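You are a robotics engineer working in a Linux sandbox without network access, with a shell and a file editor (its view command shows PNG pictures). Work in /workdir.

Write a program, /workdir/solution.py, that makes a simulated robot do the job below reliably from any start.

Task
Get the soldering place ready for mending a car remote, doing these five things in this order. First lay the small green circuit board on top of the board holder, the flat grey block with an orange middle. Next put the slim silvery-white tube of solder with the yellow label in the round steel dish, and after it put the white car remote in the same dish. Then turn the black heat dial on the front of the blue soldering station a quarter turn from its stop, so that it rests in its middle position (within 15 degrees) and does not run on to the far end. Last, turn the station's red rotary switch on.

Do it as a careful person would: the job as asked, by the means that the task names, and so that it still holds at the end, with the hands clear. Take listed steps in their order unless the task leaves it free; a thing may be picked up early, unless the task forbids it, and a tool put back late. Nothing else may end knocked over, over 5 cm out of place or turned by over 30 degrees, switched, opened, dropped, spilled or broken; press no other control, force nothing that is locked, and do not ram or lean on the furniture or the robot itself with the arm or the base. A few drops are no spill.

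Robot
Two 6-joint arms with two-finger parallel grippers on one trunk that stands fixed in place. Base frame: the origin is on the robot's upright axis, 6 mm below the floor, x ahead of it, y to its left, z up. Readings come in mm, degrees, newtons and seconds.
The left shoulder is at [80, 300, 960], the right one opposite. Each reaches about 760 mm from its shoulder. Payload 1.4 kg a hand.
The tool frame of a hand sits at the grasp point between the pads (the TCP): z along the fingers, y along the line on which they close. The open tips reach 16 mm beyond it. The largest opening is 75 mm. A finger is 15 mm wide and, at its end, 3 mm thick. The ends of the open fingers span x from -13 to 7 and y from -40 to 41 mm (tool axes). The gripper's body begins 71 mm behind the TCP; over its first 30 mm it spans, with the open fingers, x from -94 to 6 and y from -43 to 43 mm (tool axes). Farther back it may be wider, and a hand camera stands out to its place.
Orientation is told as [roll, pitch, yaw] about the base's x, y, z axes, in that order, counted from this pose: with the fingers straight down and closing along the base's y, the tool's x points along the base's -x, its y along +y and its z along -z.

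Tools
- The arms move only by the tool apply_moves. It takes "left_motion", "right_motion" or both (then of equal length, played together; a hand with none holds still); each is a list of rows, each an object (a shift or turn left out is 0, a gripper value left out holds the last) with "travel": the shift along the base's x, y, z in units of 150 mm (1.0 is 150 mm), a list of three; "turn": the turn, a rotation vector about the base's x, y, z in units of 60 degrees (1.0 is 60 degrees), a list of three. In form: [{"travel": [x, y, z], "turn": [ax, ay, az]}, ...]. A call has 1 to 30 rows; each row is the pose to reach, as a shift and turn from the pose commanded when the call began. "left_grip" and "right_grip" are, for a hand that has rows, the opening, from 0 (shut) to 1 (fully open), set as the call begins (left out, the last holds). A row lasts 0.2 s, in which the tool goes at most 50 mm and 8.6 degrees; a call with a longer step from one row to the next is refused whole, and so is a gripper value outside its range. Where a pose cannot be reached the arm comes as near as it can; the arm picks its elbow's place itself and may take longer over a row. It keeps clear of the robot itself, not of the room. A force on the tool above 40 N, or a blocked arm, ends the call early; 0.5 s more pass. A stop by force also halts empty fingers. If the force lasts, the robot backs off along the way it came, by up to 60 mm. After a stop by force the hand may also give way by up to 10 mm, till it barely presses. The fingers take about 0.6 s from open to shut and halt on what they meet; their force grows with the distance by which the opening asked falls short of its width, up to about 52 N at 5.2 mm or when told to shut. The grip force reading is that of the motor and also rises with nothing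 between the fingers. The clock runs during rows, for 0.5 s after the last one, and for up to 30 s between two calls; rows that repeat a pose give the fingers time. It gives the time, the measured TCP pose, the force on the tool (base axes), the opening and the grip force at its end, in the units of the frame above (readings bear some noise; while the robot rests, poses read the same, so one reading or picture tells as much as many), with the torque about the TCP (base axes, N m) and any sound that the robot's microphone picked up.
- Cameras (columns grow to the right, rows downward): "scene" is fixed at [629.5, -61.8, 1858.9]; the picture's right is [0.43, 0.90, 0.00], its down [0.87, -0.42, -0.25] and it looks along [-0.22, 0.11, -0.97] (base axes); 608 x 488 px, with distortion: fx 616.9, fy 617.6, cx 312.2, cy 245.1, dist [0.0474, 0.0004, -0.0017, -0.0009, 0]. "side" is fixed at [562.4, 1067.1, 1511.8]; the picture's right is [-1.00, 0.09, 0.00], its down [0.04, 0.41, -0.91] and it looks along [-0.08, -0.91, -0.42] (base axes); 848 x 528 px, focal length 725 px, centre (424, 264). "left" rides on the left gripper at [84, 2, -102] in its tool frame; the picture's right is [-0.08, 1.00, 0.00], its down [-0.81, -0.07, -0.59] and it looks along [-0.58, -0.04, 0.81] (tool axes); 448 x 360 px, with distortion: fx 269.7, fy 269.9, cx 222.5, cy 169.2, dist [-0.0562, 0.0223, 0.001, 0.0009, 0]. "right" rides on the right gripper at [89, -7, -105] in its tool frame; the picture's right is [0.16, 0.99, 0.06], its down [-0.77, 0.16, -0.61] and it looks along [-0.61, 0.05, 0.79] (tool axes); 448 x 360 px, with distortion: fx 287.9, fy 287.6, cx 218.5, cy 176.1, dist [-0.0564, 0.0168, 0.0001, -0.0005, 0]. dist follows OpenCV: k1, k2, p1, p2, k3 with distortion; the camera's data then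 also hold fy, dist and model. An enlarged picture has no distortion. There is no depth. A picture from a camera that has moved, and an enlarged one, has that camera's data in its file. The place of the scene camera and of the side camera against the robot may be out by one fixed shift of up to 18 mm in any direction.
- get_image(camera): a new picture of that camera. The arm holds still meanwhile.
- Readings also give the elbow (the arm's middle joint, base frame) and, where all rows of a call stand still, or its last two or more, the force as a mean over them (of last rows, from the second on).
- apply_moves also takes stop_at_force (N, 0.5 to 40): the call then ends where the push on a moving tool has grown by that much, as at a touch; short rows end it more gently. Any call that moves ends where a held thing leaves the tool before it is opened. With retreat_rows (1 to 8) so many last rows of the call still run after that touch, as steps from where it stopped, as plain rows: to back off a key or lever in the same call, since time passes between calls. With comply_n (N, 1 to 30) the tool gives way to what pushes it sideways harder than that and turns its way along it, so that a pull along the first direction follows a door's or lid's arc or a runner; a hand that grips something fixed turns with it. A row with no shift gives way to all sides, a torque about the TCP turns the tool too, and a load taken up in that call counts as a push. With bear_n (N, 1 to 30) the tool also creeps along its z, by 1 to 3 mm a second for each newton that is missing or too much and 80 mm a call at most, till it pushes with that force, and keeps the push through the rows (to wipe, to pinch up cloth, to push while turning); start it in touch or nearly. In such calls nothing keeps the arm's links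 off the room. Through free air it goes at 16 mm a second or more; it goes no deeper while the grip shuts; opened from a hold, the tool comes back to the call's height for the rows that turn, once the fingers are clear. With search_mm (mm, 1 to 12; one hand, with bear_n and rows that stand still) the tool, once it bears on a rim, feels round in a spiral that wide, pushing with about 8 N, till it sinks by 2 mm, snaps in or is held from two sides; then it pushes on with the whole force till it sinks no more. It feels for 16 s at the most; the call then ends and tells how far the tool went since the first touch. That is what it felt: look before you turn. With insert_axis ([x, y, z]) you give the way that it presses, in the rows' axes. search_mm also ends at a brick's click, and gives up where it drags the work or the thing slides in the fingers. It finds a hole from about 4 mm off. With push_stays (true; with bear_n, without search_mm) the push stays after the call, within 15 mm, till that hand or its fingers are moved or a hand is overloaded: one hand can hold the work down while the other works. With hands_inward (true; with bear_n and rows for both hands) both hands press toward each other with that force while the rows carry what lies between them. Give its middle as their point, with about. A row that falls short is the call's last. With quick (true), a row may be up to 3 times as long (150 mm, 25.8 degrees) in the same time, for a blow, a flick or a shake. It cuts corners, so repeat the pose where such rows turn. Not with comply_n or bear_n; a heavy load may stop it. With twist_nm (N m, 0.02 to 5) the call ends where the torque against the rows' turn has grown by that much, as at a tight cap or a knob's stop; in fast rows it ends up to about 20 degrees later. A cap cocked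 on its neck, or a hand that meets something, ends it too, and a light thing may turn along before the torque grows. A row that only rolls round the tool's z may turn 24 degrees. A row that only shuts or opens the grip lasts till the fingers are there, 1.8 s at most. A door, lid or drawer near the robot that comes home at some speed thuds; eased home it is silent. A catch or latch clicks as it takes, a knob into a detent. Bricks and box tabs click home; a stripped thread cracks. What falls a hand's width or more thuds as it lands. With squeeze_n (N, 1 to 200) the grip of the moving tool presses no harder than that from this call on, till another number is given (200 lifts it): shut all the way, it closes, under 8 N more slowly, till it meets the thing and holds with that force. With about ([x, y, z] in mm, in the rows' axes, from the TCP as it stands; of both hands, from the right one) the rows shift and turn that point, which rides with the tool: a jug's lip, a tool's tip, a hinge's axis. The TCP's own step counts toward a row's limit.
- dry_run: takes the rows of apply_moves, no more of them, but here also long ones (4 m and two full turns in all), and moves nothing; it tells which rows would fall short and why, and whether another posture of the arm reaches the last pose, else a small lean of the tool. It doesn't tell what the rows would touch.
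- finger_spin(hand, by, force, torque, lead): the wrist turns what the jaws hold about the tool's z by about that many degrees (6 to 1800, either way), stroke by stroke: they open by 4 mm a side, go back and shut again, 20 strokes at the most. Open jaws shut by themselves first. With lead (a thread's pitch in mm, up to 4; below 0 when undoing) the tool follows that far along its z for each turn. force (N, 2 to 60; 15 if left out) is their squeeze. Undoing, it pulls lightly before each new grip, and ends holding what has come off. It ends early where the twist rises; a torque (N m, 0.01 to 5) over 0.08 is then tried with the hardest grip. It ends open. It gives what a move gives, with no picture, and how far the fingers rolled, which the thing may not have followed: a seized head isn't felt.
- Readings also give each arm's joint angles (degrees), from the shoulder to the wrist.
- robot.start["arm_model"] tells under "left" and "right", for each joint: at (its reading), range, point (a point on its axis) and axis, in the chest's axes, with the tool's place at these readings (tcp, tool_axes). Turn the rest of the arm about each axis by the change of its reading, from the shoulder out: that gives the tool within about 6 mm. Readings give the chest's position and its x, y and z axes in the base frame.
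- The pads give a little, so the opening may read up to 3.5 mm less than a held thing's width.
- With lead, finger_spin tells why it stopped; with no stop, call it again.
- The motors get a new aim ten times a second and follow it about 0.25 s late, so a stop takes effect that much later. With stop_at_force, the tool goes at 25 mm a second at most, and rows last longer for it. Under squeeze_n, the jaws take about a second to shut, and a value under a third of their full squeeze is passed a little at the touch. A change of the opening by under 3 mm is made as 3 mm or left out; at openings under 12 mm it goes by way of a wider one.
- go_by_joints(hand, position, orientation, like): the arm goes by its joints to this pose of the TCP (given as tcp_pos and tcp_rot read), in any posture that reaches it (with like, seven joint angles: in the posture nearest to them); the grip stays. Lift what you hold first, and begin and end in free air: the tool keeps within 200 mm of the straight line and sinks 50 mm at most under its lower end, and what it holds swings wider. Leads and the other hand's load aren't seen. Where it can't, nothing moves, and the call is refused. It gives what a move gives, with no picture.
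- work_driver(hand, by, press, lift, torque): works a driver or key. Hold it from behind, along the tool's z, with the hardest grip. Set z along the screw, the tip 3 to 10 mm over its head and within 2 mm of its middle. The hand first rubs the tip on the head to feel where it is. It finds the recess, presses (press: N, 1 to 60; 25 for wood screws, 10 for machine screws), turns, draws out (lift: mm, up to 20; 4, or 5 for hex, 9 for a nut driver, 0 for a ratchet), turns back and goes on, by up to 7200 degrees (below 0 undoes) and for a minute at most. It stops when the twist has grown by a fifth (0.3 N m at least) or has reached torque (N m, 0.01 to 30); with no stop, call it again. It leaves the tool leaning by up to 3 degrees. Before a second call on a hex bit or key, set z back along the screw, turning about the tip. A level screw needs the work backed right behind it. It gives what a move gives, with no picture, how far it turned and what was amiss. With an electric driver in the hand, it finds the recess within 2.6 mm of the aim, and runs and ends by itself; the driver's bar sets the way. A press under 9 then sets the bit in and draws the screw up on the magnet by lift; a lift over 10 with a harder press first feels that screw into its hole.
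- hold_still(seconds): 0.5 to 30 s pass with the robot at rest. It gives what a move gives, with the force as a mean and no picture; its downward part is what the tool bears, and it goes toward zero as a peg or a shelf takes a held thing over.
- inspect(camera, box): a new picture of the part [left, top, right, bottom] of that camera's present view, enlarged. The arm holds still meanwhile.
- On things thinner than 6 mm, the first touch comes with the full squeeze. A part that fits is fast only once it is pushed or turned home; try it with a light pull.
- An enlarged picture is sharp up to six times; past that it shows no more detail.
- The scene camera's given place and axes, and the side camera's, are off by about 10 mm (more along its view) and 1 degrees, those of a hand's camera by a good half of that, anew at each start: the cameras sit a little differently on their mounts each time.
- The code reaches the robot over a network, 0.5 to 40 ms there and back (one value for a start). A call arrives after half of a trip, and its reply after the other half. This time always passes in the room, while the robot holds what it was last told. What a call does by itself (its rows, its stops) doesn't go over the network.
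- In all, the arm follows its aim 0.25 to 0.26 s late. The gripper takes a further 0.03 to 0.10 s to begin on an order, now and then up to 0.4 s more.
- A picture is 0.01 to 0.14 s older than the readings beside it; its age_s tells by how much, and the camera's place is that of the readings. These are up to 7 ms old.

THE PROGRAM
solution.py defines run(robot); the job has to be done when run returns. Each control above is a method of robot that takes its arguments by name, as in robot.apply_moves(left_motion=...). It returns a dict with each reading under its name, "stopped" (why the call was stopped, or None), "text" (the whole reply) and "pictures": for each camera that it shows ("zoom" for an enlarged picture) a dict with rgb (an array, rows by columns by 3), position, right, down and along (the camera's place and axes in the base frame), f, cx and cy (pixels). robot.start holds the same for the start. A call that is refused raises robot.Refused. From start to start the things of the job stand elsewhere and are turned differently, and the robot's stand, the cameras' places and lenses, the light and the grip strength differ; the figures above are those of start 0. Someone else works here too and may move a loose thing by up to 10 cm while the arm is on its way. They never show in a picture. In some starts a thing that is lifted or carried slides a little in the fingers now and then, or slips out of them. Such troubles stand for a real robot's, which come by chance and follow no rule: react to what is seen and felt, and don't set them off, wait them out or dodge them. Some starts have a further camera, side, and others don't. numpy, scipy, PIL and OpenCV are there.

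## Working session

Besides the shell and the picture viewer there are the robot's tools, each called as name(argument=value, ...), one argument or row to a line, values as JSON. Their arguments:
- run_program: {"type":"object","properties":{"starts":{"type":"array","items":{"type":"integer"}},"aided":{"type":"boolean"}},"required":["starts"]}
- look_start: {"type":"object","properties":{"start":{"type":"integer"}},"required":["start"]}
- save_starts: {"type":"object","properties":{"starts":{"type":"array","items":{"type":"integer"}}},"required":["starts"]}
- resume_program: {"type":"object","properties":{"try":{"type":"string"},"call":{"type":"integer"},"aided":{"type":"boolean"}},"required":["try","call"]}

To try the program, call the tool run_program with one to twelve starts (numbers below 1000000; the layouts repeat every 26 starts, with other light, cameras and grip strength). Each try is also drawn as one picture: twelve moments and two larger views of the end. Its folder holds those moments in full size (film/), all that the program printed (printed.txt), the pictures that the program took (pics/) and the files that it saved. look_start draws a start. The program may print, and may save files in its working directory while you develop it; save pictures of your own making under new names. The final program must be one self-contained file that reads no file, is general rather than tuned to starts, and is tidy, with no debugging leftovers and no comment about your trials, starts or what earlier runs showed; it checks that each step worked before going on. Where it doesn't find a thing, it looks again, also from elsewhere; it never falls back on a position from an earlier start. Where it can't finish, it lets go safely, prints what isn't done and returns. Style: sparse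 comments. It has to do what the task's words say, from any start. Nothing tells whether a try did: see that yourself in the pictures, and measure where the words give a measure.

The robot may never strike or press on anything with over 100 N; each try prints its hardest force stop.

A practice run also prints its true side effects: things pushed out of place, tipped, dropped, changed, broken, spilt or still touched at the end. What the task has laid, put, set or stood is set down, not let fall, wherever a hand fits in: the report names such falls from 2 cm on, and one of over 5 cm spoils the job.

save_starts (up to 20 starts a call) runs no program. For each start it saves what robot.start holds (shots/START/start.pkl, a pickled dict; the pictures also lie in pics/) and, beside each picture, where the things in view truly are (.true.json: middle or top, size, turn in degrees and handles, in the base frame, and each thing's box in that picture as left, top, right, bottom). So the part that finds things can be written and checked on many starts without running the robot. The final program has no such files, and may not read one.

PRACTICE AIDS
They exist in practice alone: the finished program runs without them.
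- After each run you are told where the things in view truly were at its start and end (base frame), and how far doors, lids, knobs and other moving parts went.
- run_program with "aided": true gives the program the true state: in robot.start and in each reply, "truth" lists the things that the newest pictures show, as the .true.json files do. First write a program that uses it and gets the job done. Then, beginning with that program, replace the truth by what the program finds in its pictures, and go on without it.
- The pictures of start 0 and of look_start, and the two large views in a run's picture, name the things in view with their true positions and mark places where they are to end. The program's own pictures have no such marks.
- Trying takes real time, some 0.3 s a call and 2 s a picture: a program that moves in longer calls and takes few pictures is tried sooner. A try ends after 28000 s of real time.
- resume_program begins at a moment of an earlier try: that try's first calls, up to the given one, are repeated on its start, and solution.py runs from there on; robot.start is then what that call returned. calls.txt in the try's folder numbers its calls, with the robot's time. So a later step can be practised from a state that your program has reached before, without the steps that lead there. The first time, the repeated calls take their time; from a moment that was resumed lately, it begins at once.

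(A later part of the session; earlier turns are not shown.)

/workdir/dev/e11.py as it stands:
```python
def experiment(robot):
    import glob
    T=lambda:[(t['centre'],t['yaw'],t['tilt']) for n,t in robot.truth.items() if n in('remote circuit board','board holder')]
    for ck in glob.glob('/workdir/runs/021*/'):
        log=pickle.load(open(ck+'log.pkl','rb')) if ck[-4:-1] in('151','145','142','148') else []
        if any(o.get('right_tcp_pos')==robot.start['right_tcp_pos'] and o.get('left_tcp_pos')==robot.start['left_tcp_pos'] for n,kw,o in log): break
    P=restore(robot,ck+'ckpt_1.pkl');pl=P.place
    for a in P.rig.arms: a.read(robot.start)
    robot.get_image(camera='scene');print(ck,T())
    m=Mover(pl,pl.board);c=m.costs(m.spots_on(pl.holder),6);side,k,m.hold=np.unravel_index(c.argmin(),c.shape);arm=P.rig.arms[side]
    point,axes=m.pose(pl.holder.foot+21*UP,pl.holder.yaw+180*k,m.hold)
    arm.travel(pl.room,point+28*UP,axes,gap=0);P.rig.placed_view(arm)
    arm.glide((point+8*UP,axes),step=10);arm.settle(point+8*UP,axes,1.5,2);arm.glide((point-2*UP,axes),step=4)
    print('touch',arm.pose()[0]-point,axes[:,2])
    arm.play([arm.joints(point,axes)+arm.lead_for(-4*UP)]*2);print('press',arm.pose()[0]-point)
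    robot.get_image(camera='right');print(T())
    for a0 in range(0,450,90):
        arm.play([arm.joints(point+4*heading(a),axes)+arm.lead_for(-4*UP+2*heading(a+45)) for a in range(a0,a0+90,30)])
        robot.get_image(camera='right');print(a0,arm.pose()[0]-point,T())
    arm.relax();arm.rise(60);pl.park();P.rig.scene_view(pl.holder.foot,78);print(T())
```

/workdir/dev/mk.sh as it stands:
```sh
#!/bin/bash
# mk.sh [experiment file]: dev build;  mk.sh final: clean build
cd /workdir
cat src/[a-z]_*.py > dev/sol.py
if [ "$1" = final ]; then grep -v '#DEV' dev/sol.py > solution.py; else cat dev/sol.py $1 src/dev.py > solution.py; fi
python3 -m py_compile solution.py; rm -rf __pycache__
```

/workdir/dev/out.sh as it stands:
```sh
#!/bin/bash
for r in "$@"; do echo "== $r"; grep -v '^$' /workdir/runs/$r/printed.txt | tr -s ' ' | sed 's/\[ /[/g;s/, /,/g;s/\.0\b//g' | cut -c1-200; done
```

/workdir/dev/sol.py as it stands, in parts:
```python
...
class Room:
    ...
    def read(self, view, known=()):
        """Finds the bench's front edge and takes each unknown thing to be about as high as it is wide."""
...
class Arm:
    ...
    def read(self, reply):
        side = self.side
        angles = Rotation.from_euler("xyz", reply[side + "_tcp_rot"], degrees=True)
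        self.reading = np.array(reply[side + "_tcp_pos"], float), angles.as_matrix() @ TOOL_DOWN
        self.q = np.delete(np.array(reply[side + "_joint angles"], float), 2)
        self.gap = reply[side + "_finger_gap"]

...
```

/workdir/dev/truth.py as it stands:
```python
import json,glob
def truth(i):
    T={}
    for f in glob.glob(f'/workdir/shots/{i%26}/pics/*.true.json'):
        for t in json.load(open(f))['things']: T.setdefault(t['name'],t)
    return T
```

```bash
cd /workdir && dev/mk.sh final; dev/out.sh 021_start149 021_start139 | cut -c1-170
```

```text
== 021_start149
 strayed [-0.08 -0.77 2.02 -1.02 -0.18 -0.24]
 strayed [0.08 -1.2 1.76 -0.85 0.12 0.09]
scene [-0.2 1. 18.5 0.3 0.3 0.3 12.6] 2
checkpoint 0 49
plan circuit board right cost 17 z [0.67 0. -0.74] None
 confirm circuit board 0.94 [0.9 0.4 0. ] -0.1
 shut 24.8 [1.6 1.1 -0.4]
 carry cost inf
 carry cost 5
 set down [2.2 1.1 0.4] 24.8
 fit board holder 0.99 [677.14 -302.2 912.59] 121.47 [51.59 36.54] [91.1 -25.9 0. ]
 relay inf direct inf
Gave up: no arm can take the circuit board to the board holder
Not done: the board on the holder,the solder in the dish,the remote in the dish,the heat dial in its middle position,the red switch on,leaving all in its place
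cpu 27
== 021_start139
 strayed [-0.14 1.67 -2.1 1.33 -0.32 -0.23]
scene [-6.5 -10.9 10. 0.1 0. -1.1 -2.5] 2
checkpoint 0 47
 fit solder tube 0.83 [565.45 -123.25 897.5 ] 107.77 [80. 16.] False
plan circuit board right cost 6 z [0.41 0. -0.91] None
 confirm circuit board 0.91 [-0.4 0.3 0. ] 0.8
 shut 24.8 [-0.2 -0.7 -1.1]
 carry cost 3
 confirm board holder 0.97 [2.2 -1.7 0. ] -0.2
 settle [1.6 -2.7 6.3]
 set down [-0.4 1. -1.6] 24.8
 fit circuit board 0.93 [561.8 -327.46 911.5 ] -18.19 [44. 26.] [-3.2 -1.2 -11.5]
 fit circuit board 0.92 [562.48 -324.91 916.5 ] -18.23 [44. 26.] [0.7 2.5 5. ]
checkpoint 1 75
 fit solder tube 0.83 [565.49 -123.35 897.5 ] 107.83 [80. 16.] [0. -0.1 0. ]
plan solder tube left cost 55 z [0.74 0.18 -0.64] None
 strayed [-0.38 1.39 -1.77 0.72 -0.37 -0.33]
 confirm solder tube 0.97 [2. -3. 0.] 1.1
 shut 15 [0.5 0.3 1.6]
 carry cost 31
 confirm steel dish 0.85 [5.7 -5.4 0. ] 0
 set down [4.3 -0.9 6. ] 15
checkpoint 2 105
plan car remote left cost 32 z [-0.74 0.07 -0.67] None
 confirm car remote 0.61 [-44. 38.9 0. ] 81.8
plan car remote left cost 32 z [-0.74 0.07 -0.67] None
 confirm car remote 0.61 [-44.5 38.9 0. ] 82.8
 shut 31.8 [-0.6 -0.7 2.7]
 carry cost 21
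 confirm steel dish 0.84 [0.3 3.6 0. ] 0
 set down [1.6 -1. 5.2] 31.8
checkpoint 3 144
 displaced [-0. 0.] [0. 0.] [791. 11. 928.] -4 [(0,[791,28,921],-2),(0,[789,-30,921],-2)]
room 564 [-50. 87. 0.] [-79. -14. -0.]
shift steel dish [-50. 87. 0.] cost 9
 confirm steel dish 0.93 [-0.2 1.2 0. ] 0
 shut 4.2 [1.9 -1.7 1.4]
 haul [-4. 12. -1.] [-9. 9. 1.] 4.2
 haul [-17. 37. -1.] [-13. 9. 2.] 4.2
 haul [-34. 63. -1.] [-14. 6. 3.] 4.2
 haul [-56. 86. -1.] [-8. 6. 4.] 4.2
 haul [-58. 88. -1.] [0. 5. 4.] 3.8
 haul [-57. 88. 1.] [7. 4. 3.] 3.8
 haul [-55. 88. 1.] [13. 3. 1.] 3.8
 fit steel dish 0.98 [582.6 157.28 897.5 ] 0 [150. 150.] [-9.4 0.6 0. ]
 displaced [-59. 88.] [0. 0.] [791. 11. 928.] -4 [(0,[791,28,921],-2),(0,[789,-30,921],-2)]
room 394 [0. 0. 0.] [-79. -14. -0.]
 stroke left heat dial ends 216 [(15,12),(15,12),(20,12),(20,12)]
 sight heat dial [-0.2 0.9 -0.8] -1 [0.79 0.6 ]
 sight heat dial [0.1 -0.6 -0.2] 4 [0.8 -0.26]
 settle [0.8 -0.4 4.2]
 sight heat dial [1.1 -5.4 0.3] 194 [0.89 -0.54]
 settle [8.5 14.5 -11.2]
 settle [4. 14.7 -11.3]
 sight heat dial [2.3 -11. 4.5] 4 [0.79 0.02]
 settle [0.3 4.7 -4.6]
 settle [-2.6 -5. -0.1]
 sight heat dial [2.4 -11.6 4.1] 4 [0.78 -0.13]
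 settle [0. 0.4 -5.6]
 sight heat dial [2.4 -12. 3.8] 8 [0.79 0.02]
 settle [-0.7 0.7 -4.8]
 settle [-1.1 -2.2 -3.8]
 pinched 23.8 [0.6 3.6 2.4]
 !! 206 stopped in row 4 (left hand): the held thing left the tool; the commanded pose is now the 
 worked 0 [75.4 11.5 45.9] [-4.2 -7.8 -5.1]
 sight heat dial [2.5 -8.8 8.3] -2 [0.56 0.72]
 displaced [-59. 88.] [14. -1.] [807. 13. 928.] -9 [(0,[808,31,921],-7),(0,[801,-27,921],-7)]
room 620 [-87. 50. 0.] [-87. 23. -0.]
shift steel dish [-87. 50. 0.] cost 0
 strayed [-0.3 1.17 -1.65 0.5 -0.19 -0.36]
 confirm steel dish 0.97 [-0.9 0.7 0. ] 0
 shut 2.4 [6.4 1.2 2.8]
 haul [-12. 6. -2.] [-11. 5. 1.] 2.4
 haul [-39. 20. -0.] [-9. 7. 1.] 2.4
 haul [-63. 35. -0.] [-10. 8. 1.] 2.4
 haul [-87. 51. -0.] [-10. 6. 1.] 2.4
 displaced [-144. 134.] [14. -1.] [807. 13. 928.] -9 [(0,[808,31,921],-7),(0,[801,-27,921],-7)]
room 558 [0. 0. 0.] [-87. 23. -0.]
 stroke left heat dial ends 376 [(-25,10),(-20,13),(-15,12),(-10,12)]
 sight heat dial [-0.9 -1. -2.4] 1 [0.82 0.76]
 sight heat dial [-1.3 -2.4 -0.9] -6 [0.86 0.78]
 sight heat dial [-6.1 -11.5 1.4] -10 [0.91 -0.51]
 settle [1.7 5.6 -5.1]
 settle [0.1 3.2 -5.8]
 sight heat dial [-4.4 -8.1 1.4] -5 [0.9 0.61]
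 settle [-0.1 1.4 -6.2]
 settle [-0.5 -0. -5. ]
 sight heat dial [-4.5 -8.6 2.1] -1 [0.89 0.66]
 settle [1.7 2. -5.1]
 !! 262 the left forearm leant on something,up to 7 N
 settle [-0.2 -2.6 -5.2]
 !! 263 the left forearm leant on something,up to 14 N
 !! 264 the left forearm leant on something,up to 9 N
 sight heat dial [-4. -7.7 1.8] -1 [0.89 0.76]
 settle [2.5 3.8 -5.1]
 !! 267 the left forearm leant on something,up to 5 N
 settle [-0.3 -3.2 -5.3]
 !! 268 the left forearm leant on something,up to 14 N
 !! 269 the left forearm leant on something,up to 11 N
 pinched 24.1 [-2.8 -3.4 6.2]
 !! 271 the left forearm leant on something,up to 7 N
 !! 272 the left forearm leant on something,up to 6 N
 haul [-13. 7. 4.] [1. -1. 46.] 23.8
 !! 273 the left forearm leant on something,up to 6 N
 haul [-33. 11. 4.] [1. -3. 42.] 23.8
 !! 274 the left forearm leant on something,up to 5 N
 haul [-51. 13. 2.] [-0. -2. 39.] 23.8
 !! 275 the left forearm leant on something,up to 5 N
 haul [-70. 19. 3.] [-0. -2. 35.] 23.8
 !! 276 the left forearm leant on something,up to 6 N
 haul [-86. 24. 3.] [-0. -3. 32.] 23.8
 worked 23.8 [-1.7 -0. 8.7] [-1.9 -4.2 -15.5]
 sight heat dial [1. 1.5 2.1] -0 [0.8 0.8]
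 fit steel dish 0.99 [487.71 229.23 897.5 ] 0 [150. 150.] [-9.9 25.3 0. ]
 displaced [-154. 159.] [-68. 24.] [723. 35. 928.] -5 [(1.2,[723,51,921],-2),(0,[721,-7,921],-2)]
room 35 [0. 0. 0.] [0. 0. 0.]
 stroke left heat dial 16 [(-10,31),(-10,31),(-5,30),(0,27),(0,24),(0,21),(0,18),(0,16),(0,15),(0,15),(0,15)]
 strayed [-0. 1.87 -1.8 0.14 0.51 0.07]
 match left False [0.54 0.59 4191. ] None
 sight heat dial [0.1 0.9 -0.1] 2 [0.74 0.88]
 sight heat dial [-0. -0.2 -0. ] 2 [0.8 0.86]
 settle [0.6 0.4 -11.4]
 sight heat dial [0. 0.1 -0.8] 3 [0.86 0.7 ]
 pinched 8 [-2.7 -1.7 -2.9]
 !! 306 heard: click
 worked 8 [-2.8 2.4 -0.1] [0.1 -0.2 1.7]
 sight heat dial [-0.7 -3.5 0.1] 88 [0.78 0.91]
 displaced [-154. 159.] [-68. 25.] [723. 36. 928.] -5 [(89.7,[723,51,921],-2),(0,[721,-7,921],-2)]
checkpoint 4 319
 displaced [-154. 160.] [-68. 25.] [723. 36. 928.] -5 [(89.7,[723,51,921],-2),(0,[721,-7,921],-2)]
room 20 [0. 0. 0.] [0. 0. 0.]
 stroke right red switch 20 [(20,33),(20,33),(15,31),(15,30),(15,27),(15,24),(15,22),(15,21),(15,19),(15,18),(15,18)]
 sight red switch [0. -0.2 0.6] 1 [0.93 0.98]
 sight red switch [0. 0.2 1. ] 0 [0.88 0.79]
 settle [1.7 0.6 9.3]
 sight red switch [-0.1 -3.9 -2.3] 99 [0.5 -0.19]
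 settle [0.5 0.5 -5.1]
 sight red switch [-0.1 -4.7 -1.5] 1 [0.71 0.39]
 settle [-0.9 -3.8 -5.9]
 settle [2.7 -0.7 13.3]
 sight red switch [-0.2 -7.4 -0.2] 82 [0.16 -0. ]
 settle [1.6 -0.6 9.6]
 sight red switch [0.1 3. 0.3] -78 [0.2 -0. ]
 settle [0.5 -1.1 7.1]
 settle [2.9 1.5 -5.6]
 pinched 10.1 [-4.5 1.4 -16.6]
 !! 352 stopped in row 12 (right hand): the held thing left the tool; the commanded pose is now th heard: click
 worked 0 [-8.8 10.4 -10.1] [-37. 0.4 16.5]
 sight red switch [0.6 4.5 2.1] 0 [0.89 0.95]
 displaced [-154. 159.] [-68. 25.] [723. 36. 928.] -5 [(89.8,[723,51,921],-2),(0,[721,-7,921],-2)]
room 81 [0. 0. 0.] [0. 0. 0.]
 stroke left red switch ends 81 [(0,16),(0,16),(0,16),(0,18),(0,21),(0,24),(0,27)]
 match left False [0.54 0.59 3013. ] None
 sight red switch [0.1 -0.8 0.6] 0 [0.9 0.97]
 sight red switch [-0. -0.2 -0.8] 1 [0.9 0.94]
 sight red switch [0. -0.4 -0.2] 1 [0.88 0.92]
 pinched 33.9 [-1.6 -0.4 -0. ]
 worked 33.2 [-1.6 -2.3 -0.8] [-0.2 0. -0.9]
 !! 381 heard: click
 sight red switch [-0.1 -3.9 0.9] 90 [0.73 0.89]
 displaced [-154. 160.] [-67. 24.] [723. 34. 928.] -4 [(89.8,[724,49,921],-2),(90,[722,-9,921],-2)]
checkpoint 5 392
 stroke left heat dial 23 [(5,12),(5,12),(5,12),(5,12)]
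 sight heat dial [0.2 -2.7 0.1] 89 [0.68 0.95]
 sight heat dial [0. -0.5 0. ] 89 [0.71 0.91]
 sight heat dial [-0. 0.1 0.1] 89 [0.75 0.95]
 pinched 9.1 [0.5 -0.1 0.6]
 haul [13. -5. -1.] [4. -1. 0.] 9.1
 haul [31. -13. -0.] [4. 1. 1.] 9.1
 haul [49. -18. -0.] [5. 2. 1.] 9.1
 haul [67. -24. -1.] [4. 3. 1.] 8.8
 worked 8.8 [0.5 -0.5 0. ] [-0.1 -0. -0. ]
 sight heat dial [0. -0.9 -0.4] 89 [0.72 0.98]
 displaced [-154. 159.] [-1. 1.] [789. 10. 928.] -3 [(90.1,[790,27,921],-1),(90,[789,-31,921],-1)]
shift steel dish [154. -159. 0.] cost 9
 confirm steel dish 0.96 [-0.9 0. 0. ] 0
 shut 4.2 [2.7 -0.7 -0.5]
 haul [11. -14. 2.] [8. -6. 4.] 3.8
 haul [34. -34. 1.] [7. -7. 3.] 3.8
 haul [53. -55. 0.] [8. -8. 3.] 3.8
 haul [75. -77. -0.] [6. -8. 3.] 3.8
 haul [96. -98. -0.] [6. -9. 3.] 3.8
 haul [117. -119. 0.] [4. -10. 3.] 3.8
 haul [135. -142. 1.] [4. -8. 2.] 3.8
 haul [153. -160. 2.] [5. -7. 0.] 3.8
 fit steel dish 0.98 [639.66 74.57 897.5 ] 0 [150. 150.] [-2.2 4.8 0. ]
 displaced [-2. 5.] [-1. 1.] [789. 10. 928.] -3 [(90.1,[790,27,921],-1),(90,[789,-31,921],-1)]
checkpoint 6 447
cpu 104
```

```bash
cd /workdir && ls runs/021_start139 runs/021_start139/film; cat dev/calls.py dev/pics.py; ls runs/021_start139/pics | grep png | tr '\n' ' '
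```

```text
runs/021_start139:
calls.txt
ckpt_0.pkl
ckpt_1.pkl
ckpt_2.pkl
ckpt_3.pkl
ckpt_4.pkl
ckpt_5.pkl
ckpt_6.pkl
film
film.png
log.pkl
pics
printed.txt
solution.py

runs/021_start139/film:
00_0s.png
01_27s.png
02_64s.png
03_93s.png
04_119s.png
05_154s.png
06_208s.png
07_269s.png
08_340s.png
09_428s.png
10_562s.png
11_675s.png
import pickle,sys,numpy as np
log=pickle.load(open(f'/workdir/runs/{sys.argv[1]}/log.pkl','rb'))
for k in range(int(sys.argv[2]),int(sys.argv[3])+1):
    n,kw,o=log[k]
    s='left' if 'left_motion' in kw or kw.get('hand')=='left' else 'right'
    if n in('inspect','get_image'): print(k,n,kw['camera']);continue
    m=kw.get(s+'_motion')
    print(k,n[:5],s[0],m and len(m),m and (150*np.array(m[-1]['travel'])).round(1),o[s+'_tcp_pos'],o[s+'_wrist_force'],np.delete(o[s+'_joint angles'],2).tolist(),o[s+'_finger_gap'])
from replay import *
import sys
ims=[]
for a in sys.argv[3:]:
    run,ids=a.split(':');log=Replay(run).log
    if '-' in ids: lo,hi=map(int,ids.split('-'));ids=[i for i in range(lo,min(hi+1,len(log))) if log[i][0] in('inspect','get_image')]
    else: ids=map(int,ids.split(','))
    for i in ids:
        im=list(log[i][2]['pictures'].values())[0]['rgb'];w=int(sys.argv[2]);im=cv2.resize(np.array(im,np.uint8),(w,w*im.shape[0]//im.shape[1]),interpolation=cv2.INTER_AREA)
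        cv2.putText(im,f'{run[-4:]}:{i}',(2,12),0,.45,(0,255,255));ims.append(im)
save(ims,'/tmp/a.png',int(sys.argv[1]))
000_left.png 000_right.png 000_scene.png 000_side.png 011_zoom.png 012_zoom.png 013_zoom.png 014_zoom.png 015_zoom.png 019_left.png 022_left.png 025_left.png 027_left.png 030_left.png 032_left.png 042_right.png 045_right.png 048_right.png 050_right.png 053_right.png 055_right.png 060_zoom.png 061_zoom.png 063_zoom.png 064_zoom.png 065_zoom.png 066_zoom.png 070_right.png 079_right.png 091_zoom.png 092_zoom.png 093_zoom.png 094_zoom.png 095_zoom.png 096_zoom.png 097_zoom.png 103_left.png 112_left.png 125_zoom.png 126_zoom.png 127_zoom.png 128_zoom.png 129_zoom.png 130_zoom.png 131_zoom.png 135_left.png 143_zoom.png 144_zoom.png 145_zoom.png 146_zoom.png 150_left.png 157_left.png 169_zoom.png 170_zoom.png 171_zoom.png 172_zoom.png 173_zoom.png 174_zoom.png 175_zoom.png 179_left.png 202_zoom.png 203_zoom.png 204_zoom.png 205_zoom.png 209_left.png 210_zoom.png 212_zoom.png 216_zoom.png 222_zoom.png 227_zoom.png 232_zoom.png 244_zoom.png 251_zoom.png 252_zoom.png 253_zoom.png 254_zoom.png 260_left.png 276_zoom.png 277_zoom.png 278_zoom.png 279_zoom.png 282_left.png 283_zoom.png 286_zoom.png 288_zoom.png 293_zoom.png 298_zoom.png 303_zoom.png 319_zoom.png 324_zoom.png 325_zoom.png 327_zoom.png 328_zoom.png 333_left.png 334_zoom.png 336_zoom.png 340_zoom.png 351_zoom.png 356_zoom.png 357_zoom.png 358_zoom.png 359_zoom.png 360_zoom.png 361_zoom.png 362_zoom.png 363_zoom.png 367_right.png 368_zoom.png 370_zoom.png 373_zoom.png 378_zoom.png 383_zoom.png 388_zoom.png 399_zoom.png 406_zoom.png 407_zoom.png 408_zoom.png 409_zoom.png 413_left.png 414_zoom.png 416_zoom.png 419_zoom.png 427_zoom.png 432_zoom.png 433_zoom.png 434_zoom.png 435_zoom.png 439_left.png 440_zoom.png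 442_zoom.png 444_zoom.png 455_zoom.png 461_zoom.png 462_zoom.png 463_zoom.png 464_zoom.png 467_left.png 490_zoom.png 491_zoom.png 492_zoom.png 493_zoom.png 
```

```bash
cd /workdir/dev && python3 calls.py 021_start139 176 208 | cut -c1-220;  python3 calls.py 021_start139 245 278 | cut -c1-220
```

```text
176 apply l 12 [  71.9 -322.1   -1.3] [282.6, 171.7, 1044.5] [2.6, -1.3, 0.7] [29.7, -6.1, 94.8, 75.9, 89.6, 0.2] 14.0
177 apply l 24 [ 462.  -149.7  -85.5] [744.0, 21.8, 962.9] [-7.5, 3.4, 0.4] [27.5, 66.9, 45.3, -4.9, 128.3, 98.1] 38.8
178 get_image left
179 inspect left
180 apply l 8 [  9.2   2.3 -50.9] [755.9, 23.1, 922.6] [-0.1, -0.2, 0.9] [26.8, 74.2, 40.7, -8.2, 127.6, 97.9] 38.8
181 inspect left
182 apply l 2 [-1.   2.5 -4.2] [754.4, 24.5, 916.6] [0.6, -0.3, 1.4] [26.8, 74.1, 41.5, -8.1, 127.8, 97.9] 38.8
183 apply l 2 [ 3.3 -1.6 23.2] [754.9, 24.8, 918.2] [0.5, -0.3, -0.5] [26.8, 74.1, 41.4, -8.2, 127.9, 97.9] 38.8
184 apply l 5 [ 16.1   2.4 -19.5] [765.2, 13.4, 928.3] [-7.8, -2.2, 4.2] [27.3, 85.0, 16.9, 5.2, 128.3, 97.1] 38.8
185 inspect left
186 apply l 2 [  6.   15.1 -10.9] [769.9, 13.2, 928.3] [-8.1, -2.3, 5.1] [26.8, 85.1, 19.1, 0.1, 126.6, 97.2] 38.8
187 apply l 2 [  2.1  16.8 -10.7] [774.7, 24.2, 925.2] [-4.5, -2.4, 5.8] [26.1, 87.3, 15.5, 1.5, 127.4, 97.4] 38.8
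188 apply l 2 [ -7.3 -37.3  37.2] [774.5, 24.0, 925.0] [1.0, -0.9, -1.5] [26.1, 86.5, 17.1, 0.9, 127.2, 97.5] 38.8
189 apply l 3 [-0.6  5.3 -4.4] [773.2, 23.4, 921.6] [-0.4, -0.9, -0.2] [26.0, 85.8, 17.9, 2.0, 126.4, 97.5] 38.8
190 inspect left
191 apply l 2 [ -1.5   5.6 -28.3] [775.7, 33.2, 917.1] [-1.2, 1.0, 2.6] [25.3, 87.1, 15.6, 3.8, 126.7, 97.7] 38.8
192 apply l 2 [ 0.9 -8.9 30.4] [770.5, 20.8, 921.5] [4.1, -2.5, -1.3] [26.3, 84.8, 19.4, 2.2, 126.7, 97.7] 38.8
193 apply l 1 [-2.5 -5.7 -1.4] [770.5, 20.8, 921.2] [0.4, -0.3, -0.2] [26.3, 83.9, 21.9, 0.1, 126.7, 97.8] 38.8
194 apply l 3 [  2.9   9.  -11.9] [773.3, 27.7, 922.6] [0.1, 0.0, 1.0] [25.7, 84.7, 19.6, 1.8, 126.6, 97.8] 38.8
195 inspect left
196 apply l 2 [ -3.8   2.1 -28. ] [774.0, 27.6, 919.6] [-3.7, 0.7, 3.8] [25.7, 85.9, 17.7, 2.7, 126.5, 97.1] 38.8
197 apply l 2 [-2.3 -2.  -2.1] [773.6, 26.7, 920.1] [2.8, -2.3, 3.8] [25.8, 85.4, 18.9, 1.3, 126.7, 97.0] 38.5
198 apply l 1 [ 6.3 -3.3 40.6] [773.5, 25.1, 923.7] [4.6, -1.7, -1.2] [25.9, 84.6, 20.7, -0.4, 126.8, 96.7] 38.8
199 apply l 3 [ -0.1   3.1 -10.2] [774.1, 27.4, 921.8] [1.0, -0.7, 0.2] [25.7, 84.9, 20.1, 0.4, 126.7, 97.2] 38.8
200 inspect left
201 apply l 2 [ -3.6   3.5 -23.5] [774.5, 30.2, 920.8] [6.2, -2.6, 1.6] [25.5, 83.2, 24.0, -2.2, 126.7, 97.1] 38.5
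202 apply l 2 [ -6.4  -2.3 -25.8] [773.6, 28.9, 918.5] [5.6, -0.8, 3.8] [25.6, 82.9, 24.9, -2.7, 126.3, 96.8] 38.5
203 apply l 2 [10.1 -2.1 57.9] [774.0, 30.1, 921.6] [-3.0, 2.2, 0.9] [25.4, 81.6, 27.8, -5.3, 125.8, 96.7] 38.8
204 apply l 7 [-0.  0.  0.] [774.0, 31.6, 919.3] [8.0, -4.1, -0.1] [25.3, 81.3, 28.8, -6.0, 125.8, 96.6] 23.8
205 apply l 3 [ 4.5 -1.1 53.3] [774.1, 31.9, 921.9] [16.7, -7.2, -4.6] [25.2, 80.9, 29.7, -7.0, 125.6, 96.5] 23.8
206 apply l 5 [-12.7  -5.1  -3.3] [771.0, 24.1, 962.9] [-1.8, 1.5, -1.1] [26.1, 77.2, 32.7, -11.5, 126.8, 97.6] 0.0
207 apply l 1 [-0.  0. -0.] [771.3, 24.5, 962.7] [0.2, -0.4, -0.2] [26.0, 77.2, 32.7, -11.5, 126.7, 97.6] 0.0
208 apply l 3 [-0.  0.  0.] [771.3, 24.6, 962.5] [0.2, 0.2, -0.3] [26.0, 77.2, 32.7, -11.5, 126.7, 97.6] 43.0
245 apply l 24 [ 469.6 -149.3  -86.5] [765.6, 57.4, 962.7] [-5.2, 2.0, 1.1] [19.3, 65.2, 50.9, -13.3, 76.5, -90.1] 39.5
246 get_image left
247 inspect left
248 apply l 8 [  6.9  -6.6 -49.4] [774.8, 51.6, 920.0] [-1.9, 1.6, 1.2] [19.5, 73.0, 45.0, -15.2, 76.6, -90.1] 39.5
249 inspect left
250 apply l 5 [ 14.7 -12.5  -1. ] [788.6, 35.1, 922.1] [-10.3, 4.3, 2.6] [20.4, 84.1, 23.1, -5.4, 77.3, -90.0] 39.5
251 inspect left
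252 apply l 2 [  0.1   6.1 -12.5] [790.2, 37.5, 922.8] [2.4, -1.6, 2.4] [20.4, 84.7, 22.2, -5.8, 78.1, -89.9] 39.2
253 apply l 2 [-0.2  3.3 -5.7] [790.4, 37.9, 922.5] [2.9, -2.2, 2.8] [20.5, 84.8, 22.3, -5.9, 78.4, -90.1] 39.2
254 apply l 1 [  1.5 -10.9  31.1] [790.6, 38.0, 924.9] [8.8, -2.9, -2.0] [20.4, 83.8, 25.0, -9.2, 78.1, -90.3] 39.2
255 apply l 3 [ -0.3   4.6 -13. ] [790.4, 39.3, 923.2] [-2.0, 0.5, 1.6] [20.1, 83.6, 25.5, -8.8, 77.3, -90.3] 39.2
256 inspect left
257 apply l 2 [ -5.5   4.5 -36.4] [790.8, 40.7, 922.0] [2.8, -2.7, 3.2] [20.0, 83.6, 26.0, -9.5, 77.3, -90.6] 38.8
258 apply l 2 [-2.  -1.3 -6.8] [790.9, 41.4, 921.7] [6.5, -2.7, 3.7] [20.0, 83.3, 26.5, -9.8, 77.3, -90.6] 38.8
259 apply l 2 [ 8.2 -4.3 55.4] [790.6, 43.3, 924.1] [12.9, -5.8, -1.5] [19.8, 82.1, 28.8, -11.1, 77.1, -90.8] 39.2
260 apply l 3 [ -1.9  -2.  -12.2] [788.5, 38.7, 922.1] [-8.0, 2.3, 1.7] [20.2, 82.5, 26.4, -7.2, 77.4, -90.3] 39.5
261 inspect left
262 apply l 2 [ -1.9   4.3 -27.2] [790.6, 43.2, 922.2] [10.2, -4.1, 3.3] [19.9, 82.3, 28.8, -11.5, 77.4, -90.4] 39.2
263 apply l 2 [-2.  -3.3 -9.5] [789.0, 38.9, 922.3] [7.4, -3.0, 4.9] [20.1, 82.3, 29.5, -12.9, 77.0, -90.0] 39.5
264 apply l 2 [ 3.9 -1.5 49.4] [787.1, 38.7, 924.1] [12.2, -3.5, -0.1] [20.2, 80.8, 32.0, -13.7, 77.1, -90.0] 39.5
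265 apply l 3 [  1.6   4.8 -12.5] [787.8, 36.8, 922.1] [-6.6, 1.1, 2.5] [20.4, 82.6, 26.3, -7.2, 77.4, -90.0] 39.5
266 inspect left
267 apply l 2 [ -1.6   5.2 -27.4] [790.7, 43.8, 922.2] [7.8, -3.0, 3.4] [19.9, 82.2, 29.1, -11.9, 77.8, -90.2] 39.2
268 apply l 2 [ -2.4  -4.  -10.3] [788.9, 41.2, 922.0] [2.4, -1.9, 4.9] [20.0, 81.7, 31.0, -13.9, 77.1, -90.2] 39.5
269 apply l 2 [ 2.3 -3.7 50. ] [787.7, 37.1, 924.8] [-4.6, 2.2, 1.5] [20.3, 81.5, 29.8, -11.9, 77.1, -90.2] 39.5
270 apply l 7 [0. 0. 0.] [787.8, 37.1, 923.1] [-13.1, 4.7, 0.9] [20.3, 81.8, 29.8, -12.2, 77.1, -90.7] 24.1
271 apply l 3 [ 3.  -1.  57.1] [788.4, 38.3, 927.9] [4.8, -1.2, -4.3] [20.2, 81.4, 30.7, -13.8, 77.2, -90.8] 23.8
272 apply l 5 [-16.7   2.3  -5.8] [774.7, 43.8, 927.0] [19.5, -7.0, -5.7] [20.2, 74.0, 46.3, -22.3, 77.5, -90.9] 23.8
273 apply l 5 [-19.1   1.1  -5. ] [755.4, 47.1, 926.3] [22.4, -8.0, -7.1] [20.5, 67.7, 58.9, -27.9, 77.6, -91.0] 23.8
274 apply l 5 [-19.2   2.2  -5. ] [737.3, 48.1, 924.1] [15.2, -4.6, -6.1] [21.1, 63.4, 67.9, -32.2, 78.2, -91.0] 23.8
275 apply l 5 [-19.1   5.5  -3.2] [717.9, 53.8, 924.9] [19.5, -5.8, -7.5] [21.2, 58.7, 77.0, -36.3, 77.8, -90.8] 23.8
276 apply l 5 [-17.1   3.9  -4.1] [701.2, 58.4, 924.1] [14.5, -5.0, -6.0] [21.4, 55.3, 83.8, -39.5, 78.2, -90.7] 23.8
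277 apply l 1 [  0.5   3.2 -31.9] [701.3, 58.9, 919.3] [-3.2, 2.6, 0.7] [21.4, 55.5, 83.6, -38.5, 78.3, -91.4] 24.1
278 apply l 3 [ 0.  0. -0.] [701.9, 58.9, 923.7] [-1.8, 1.1, 0.4] [21.4, 55.3, 83.6, -39.0, 78.3, -91.2] 43.0
```

```bash
cd /workdir
python3 - <<'E'
s=open('dev/e11.py').read()
i=s.index("    for ck in glob");j=s.index("    P=restore")
s=s[:i]+"    ck='/workdir/runs/021_start151/'\n"+s[j:]
open('dev/e11.py','w').write(s)
E
dev/mk.sh dev/e11.py; grep checkpoint runs/021_start151/printed.txt; cd dev; python3 pics.py 3 420 021_start151:50-80; cat bd.py
```

```text
checkpoint 0 47
checkpoint 1 78
checkpoint 2 102
checkpoint 3 129
checkpoint 4 218
checkpoint 5 258
checkpoint 6 285
import sys
from replay import *
ims=[]
for run in sys.argv[1:]:
    p=restore(run,'1');rig=p.rig;h=p.place.holder
    _,vs=views(run,rig.scene_fit,[a.fit for a in rig.arms])
    vs=[v for v in vs if v.cam=='scene' and v.zoom and v.lens[0,0]>2000 and np.linalg.norm(v.project(h.foot)-v.size/2)<60]
    for v in (vs[0],vs[-1]): ims.append(rect(v,h.foot+20*UP,heading(h.yaw),heading(h.yaw-90),-45,45,-35,35,4,100))
save(ims,cols=4)
```

resume_program(
  try="021_start151",
  call=75,
  aided=true,
)

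```text
start 151: the program ran to its end; ended at 156 s after 25 calls; force stops 0; side effects: none; picture: runs/024_start151/film.png
truly, at the start (base frame, mm): remote circuit board middle [456.0, -135.0, 892.0], turned 20.0 degrees; board holder middle [500.0, -230.0, 901.0], turned -85.0 degrees; solder dispenser middle [497.0, -44.0, 899.0], turned -41.0 degrees; steel parts dish middle [667.0, 201.0, 915.0], turned -73.0 degrees; car remote middle [469.0, 43.0, 898.0], turned 173.0 degrees; soldering heat dial middle [770.0, 112.0, 921.0], turned to 0.0 degrees (shut 0.0, open 180.0); soldering station switch middle [775.0, 54.0, 921.0], turned to 0.0 degrees (shut 0.0, open 90.0); grimy lock cylinder middle [522.0, 424.0, 907.0], turned -12.0 degrees; service bench pliers drawer middle [629.0, -322.0, 780.0], slid to 0.0 (shut 0.0, open 320.0); grimy lock cylinder middle [560.0, 353.0, 907.0], turned 19.0 degrees; service bench drivers drawer middle [569.0, 421.0, 780.0], slid to 0.0 (shut 0.0, open 320.0); ultrasonic start key middle [541.0, 537.0, 961.0], slid to -0.0 (shut 0.0, open 3.0); iron rest middle [742.0, -159.0, 920.0], turned -85.0 degrees; soldering iron middle [743.0, -174.0, 940.0], turned -85.0 degrees; soldering iron lead middle [656.0, 82.0, 898.0]
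truly, at the end (base frame, mm): remote circuit board middle [500.0, -232.0, 911.0], turned -85.0 degrees; board holder middle [500.0, -230.0, 901.0], turned -85.0 degrees; solder dispenser middle [497.0, -44.0, 899.0], turned -41.0 degrees; steel parts dish middle [667.0, 201.0, 915.0], turned -73.0 degrees; car remote middle [469.0, 43.0, 898.0], turned 173.0 degrees; soldering heat dial middle [770.0, 112.0, 921.0], turned to 0.0 degrees (shut 0.0, open 180.0); soldering station switch middle [775.0, 54.0, 921.0], turned to 0.0 degrees (shut 0.0, open 90.0); ultrasonic start key middle [541.0, 537.0, 961.0], slid to -0.0 (shut 0.0, open 3.0); grimy lock cylinder middle [522.0, 424.0, 907.0], turned -12.0 degrees; sponge middle [455.0, 781.0, 907.0]; grimy lock cylinder middle [560.0, 353.0, 907.0], turned 19.0 degrees
truly, parts that move: soldering heat dial turns from 0 (shut) to 180 (open) degrees: 0 at the start, 0 to 0 on the way, 0 at the end; soldering station switch turns from 0 (shut) to 90 (open) degrees: 0 at the start, 0 to 0 on the way, 0 at the end; service bench pliers drawer slides from 0 (shut) to 320 (open) mm: 0 at the start, 0 to 0 on the way, 0 at the end; service bench drivers drawer slides from 0 (shut) to 320 (open) mm: 0 at the start, 0 to 0 on the way, 0 at the end; ultrasonic start key slides from 0 (shut) to 3 (open) mm: -0 at the start, -0 to -0 on the way, -0 at the end
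```

View /tmp/a.png

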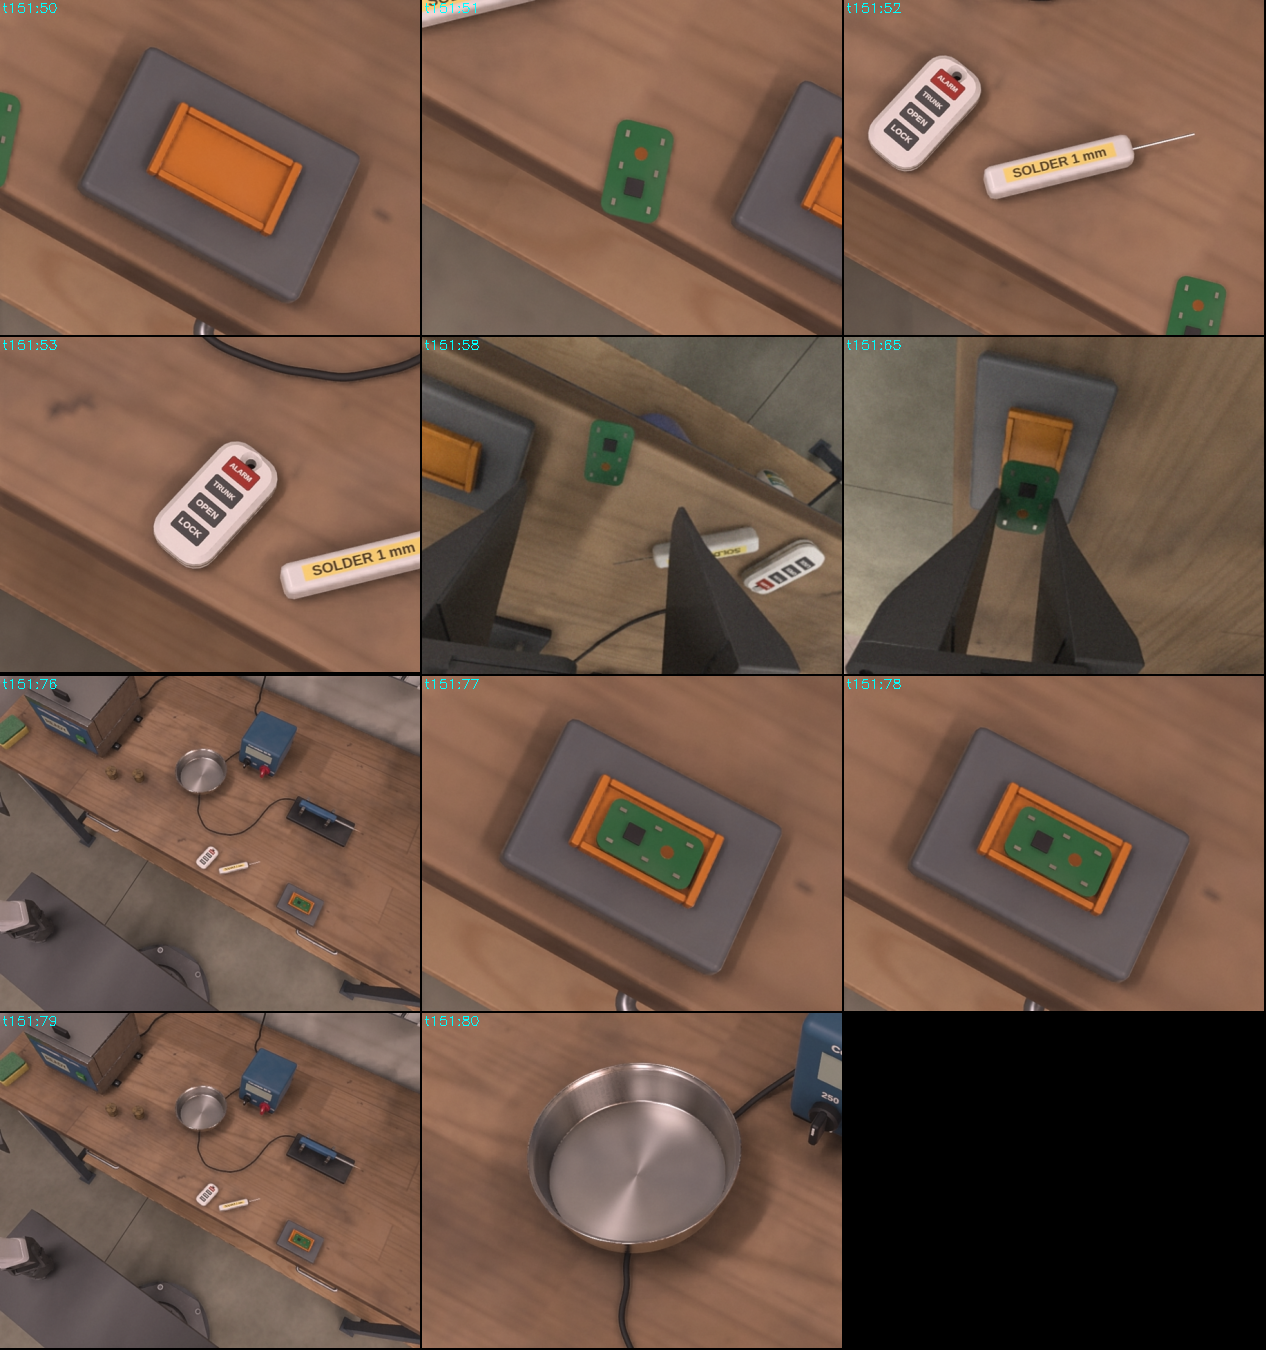

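```bash
cd /workdir && dev/out.sh 024_start151; cd dev; python3 pics.py 4 300 024_start151:1-30
```

```text
== 024_start151
/workdir/runs/021_start151/ [([499,-231,912],-85,6),([500,-230,901],-85,0)]
touch [-0.12 0.3 0.8 ] [0. 0. -1.]
press [-0.43 -0.86 -0.61]
[([499,-231,912],-85,6),([500,-230,901],-85,0)]
0 [1.13 6.56 -1.56] [([500,-228,911],-84,0),([500,-230,901],-85,0)]
90 [-2.27 5.44 -2.04] [([498,-227,911],-85,0),([500,-230,901],-85,0)]
180 [-0.46 -3.61 -2.37] [([499,-233,911],-85,0),([500,-230,901],-85,0)]
270 [5.62 -2.96 -2.09] [([501,-233,911],-85,0),([500,-230,901],-85,0)]
360 [-1.04 8.36 -1.54] [([500,-232,911],-85,0),([500,-230,901],-85,0)]
[([500,-232,911],-85,0),([500,-230,901],-85,0)]
cpu 1
```

View /tmp/a.png

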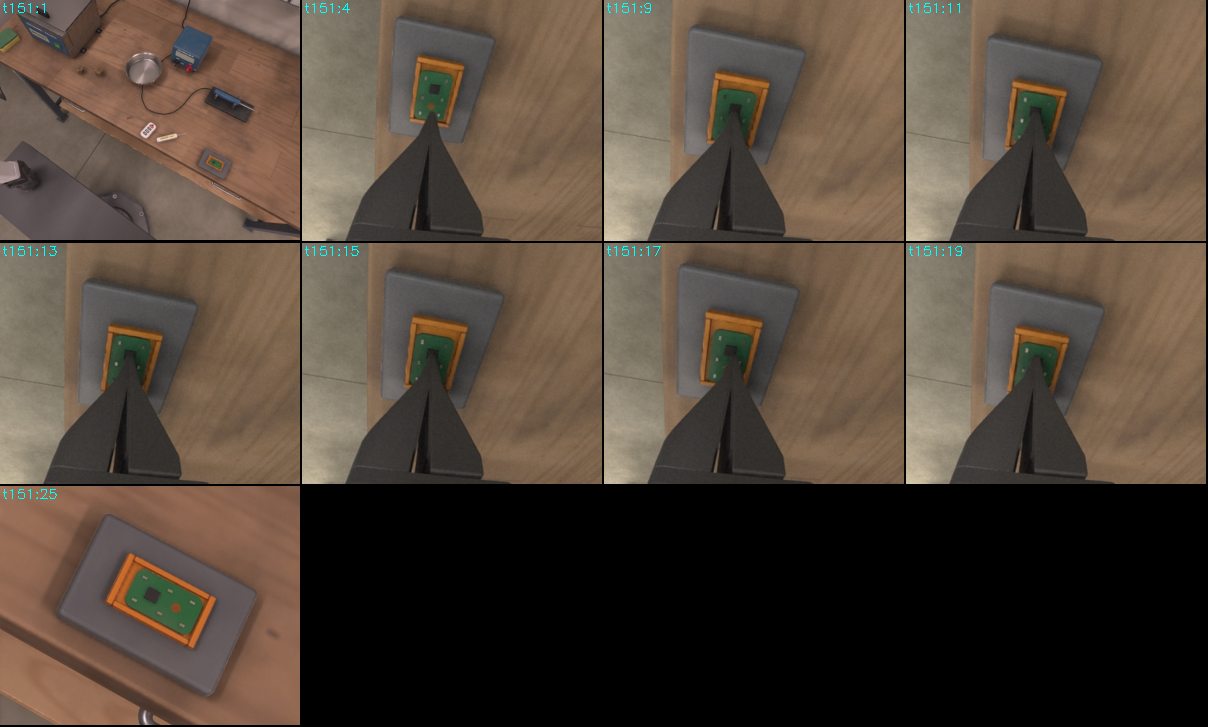

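```bash
cd /workdir; cat dev/p1.py | head -50; cat dev/k5.py; python3 - <<'E'
import pickle,glob,numpy as np
for r in sorted(glob.glob('runs/02[01]*/')):
    log=pickle.load(open(r+'log.pkl','rb'));T={}
    for k,(n,kw,o) in enumerate(log):
        for t in o.get('truth') or []:
            nm=t['name']
            if nm in('remote circuit board','board holder','solder dispenser','car remote','steel parts dish'):
                c=np.array(t['centre'])
                if nm in T and np.linalg.norm(c-T[nm][0])>8 and abs(c[2]-T[nm][0][2])<3 and abs(c[2]-T[nm][2])<3 and k<145: print(r[5:-1],k,nm,T[nm][0],c-T[nm][0],t['yaw']-T[nm][1])
                T[nm]=(c,t['yaw'],T[nm][2] if nm in T else c[2])
E
```

```text
from replay import *
from truth import truth
import sys,time
N=['steel parts dish','board holder','remote circuit board','solder dispenser','car remote']
class Rb:
    def __init__(s,i): s.start=pickle.load(open(f'/workdir/shots/{i}/start.pkl','rb'))
def setup(i):
    T=truth(i);rig=Rig(Rb(i));z=T['board holder']['foot_top_z'][0];rig.scene_fit[6]=z-900;pl=Workplace(rig)
    v=View(rig.robot.start['pictures']['scene'],True);GrainMap([v],z).balance(v);pl.room.read(v);pl.room.blocks={}
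    for th,n in zip(pl.loose,N):
        t=T[n];th.yaw=t.get('yaw') or 0.;th.foot=np.r_[t['centre'][:2],z]-th.wire/2*heading(th.yaw);pl.room.enter(th)
    d=T['soldering heat dial'];pl.station.origin=np.array(d['pivot'],float)+[1.5,0,0];pl.station.yaw=bearing(d['axis']);pl.room.enter(pl.station)
    import json,glob
    m=np.zeros(Room.SHAPE,bool)
    for f in glob.glob(f'/workdir/shots/{i}/pics/*.true.json'):
        for t in json.load(open(f))['things']:
            if 'cylinder' in t['name']: m|=pl.room.draw(np.array(t['centre'])+16*heading(np.arange(0.,360,30)))
            if t['name']=='iron rest': pl.room.put('large things',pl.room.draw(np.array(t['centre'])+box_corners([-88,88],[-38,38],[0])@about('z',t['yaw']).T),z+70)
    pl.room.put('small things',m,z+38)
    return pl
if __name__=='__main__':
  for i in map(int,sys.argv[1:]):
    pl=setup(i);print('==',i);t0=time.time()
    for thing,base in((pl.board,pl.holder),(pl.tube,pl.dish),(pl.remote,pl.dish)):
        m=Mover(pl,thing)
        try:
            for _ in range(3):
                r=m.plan(base)
                if r is None: break
                thing.foot,thing.yaw=r.feet[0],r.yaws[0];pl.room.enter(thing)
        except Trouble as e: print(e);continue
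        sp=m.spots_on(base);k=m.costs(sp,6)[pl.rig.arms.index(m.arm),:,m.hold].argmin();thing.foot,thing.yaw=sp.feet[k],sp.yaws[k];pl.stowed[thing]=base,thing.foot-base.foot;pl.enter_stowed()
    print('  t',round(time.time()-t0,1))
from p1 import *
for i in map(int,sys.argv[1:]):
    pl=setup(i);t0=time.time()
    for t in(pl.tube,pl.remote,pl.board): del pl.room.blocks[t.name]
    P=Panel(pl);b=io.StringIO()
    with contextlib.redirect_stdout(b):
      try:
        sh,pu=P.plan_room();pl.dish.foot=pl.dish.foot+sh
        for g in [P.turns(k,pu) for k in pl.station.knobs]+([P.drags(pu)] if pu.any() else []):
            s=min(g,key=lambda s:s.cost(pl.dish.foot));T=s.totals(pl.dish.foot);print(s.arm.side[0],s.knob.name[-4:],s.kind[2],round(T.min()))
      except Trouble as e: print(e)
    print(i,b.getvalue().replace('\n',' | '),round(time.time()-t0),'s',flush=True)
020_start104 122 steel parts dish [526. 212. 929.] [-2. 32.  0.] 2.0
020_start114 102 car remote [499. 102. 915.] [ 26. -90.   0.] 1.0
020_start114 143 steel parts dish [661. 284. 932.] [ 2. 26.  0.] 0.0
020_start114 144 steel parts dish [663. 310. 932.] [ 2. 24.  0.] -1.0
020_start120 46 board holder [ 639. -211.  908.] [-69.  18.   0.] 0.0
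020_start120 127 steel parts dish [523. 202. 920.] [-5. 28.  0.] 2.0
020_start123 124 steel parts dish [564. 154. 930.] [-18.  22.   0.] 0.0
020_start123 125 steel parts dish [546. 176. 930.] [-16.  27.   1.] 1.0
020_start123 126 steel parts dish [530. 203. 931.] [-13.  26.   0.] 0.0
021_start131 104 car remote [388. 201. 900.] [ 24. -96.   0.] 0.0
021_start133 90 remote circuit board [409.  50. 901.] [ 33. -82.   0.] 0.0
021_start134 144 steel parts dish [603.  69. 927.] [-8.  2.  0.] -1.0
021_start135 101 car remote [401.  28. 899.] [ 11. -87.   0.] -1.0
021_start144 131 steel parts dish [557.  61. 928.] [-14.   0.   0.] 1.0
021_start144 132 steel parts dish [543.  61. 928.] [-24.   1.   0.] -1.0
021_start145 139 steel parts dish [546. 170. 929.] [-1. 20.  0.] -5.0
021_start145 140 steel parts dish [545. 190. 929.] [-1. 34.  0.] 3.0
021_start145 141 steel parts dish [544. 224. 929.] [-1. 12.  0.] 0.0
021_start148 136 steel parts dish [615. 259. 926.] [ 6. 11.  0.] -1.0
021_start148 137 steel parts dish [621. 270. 926.] [16. 24.  0.] 0.0
021_start148 138 steel parts dish [637. 294. 926.] [16. 25.  0.] 1.0
021_start148 139 steel parts dish [653. 319. 926.] [12. 19.  0.] 0.0
021_start149 57 board holder [ 596. -281.  919.] [ 92. -27.   0.] 0.0
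021_start151 143 steel parts dish [666. 202. 916.] [ 0. 17.  1.] -1.0
021_start151 144 steel parts dish [666. 219. 917.] [ 0. 10. -1.] 1.0
```

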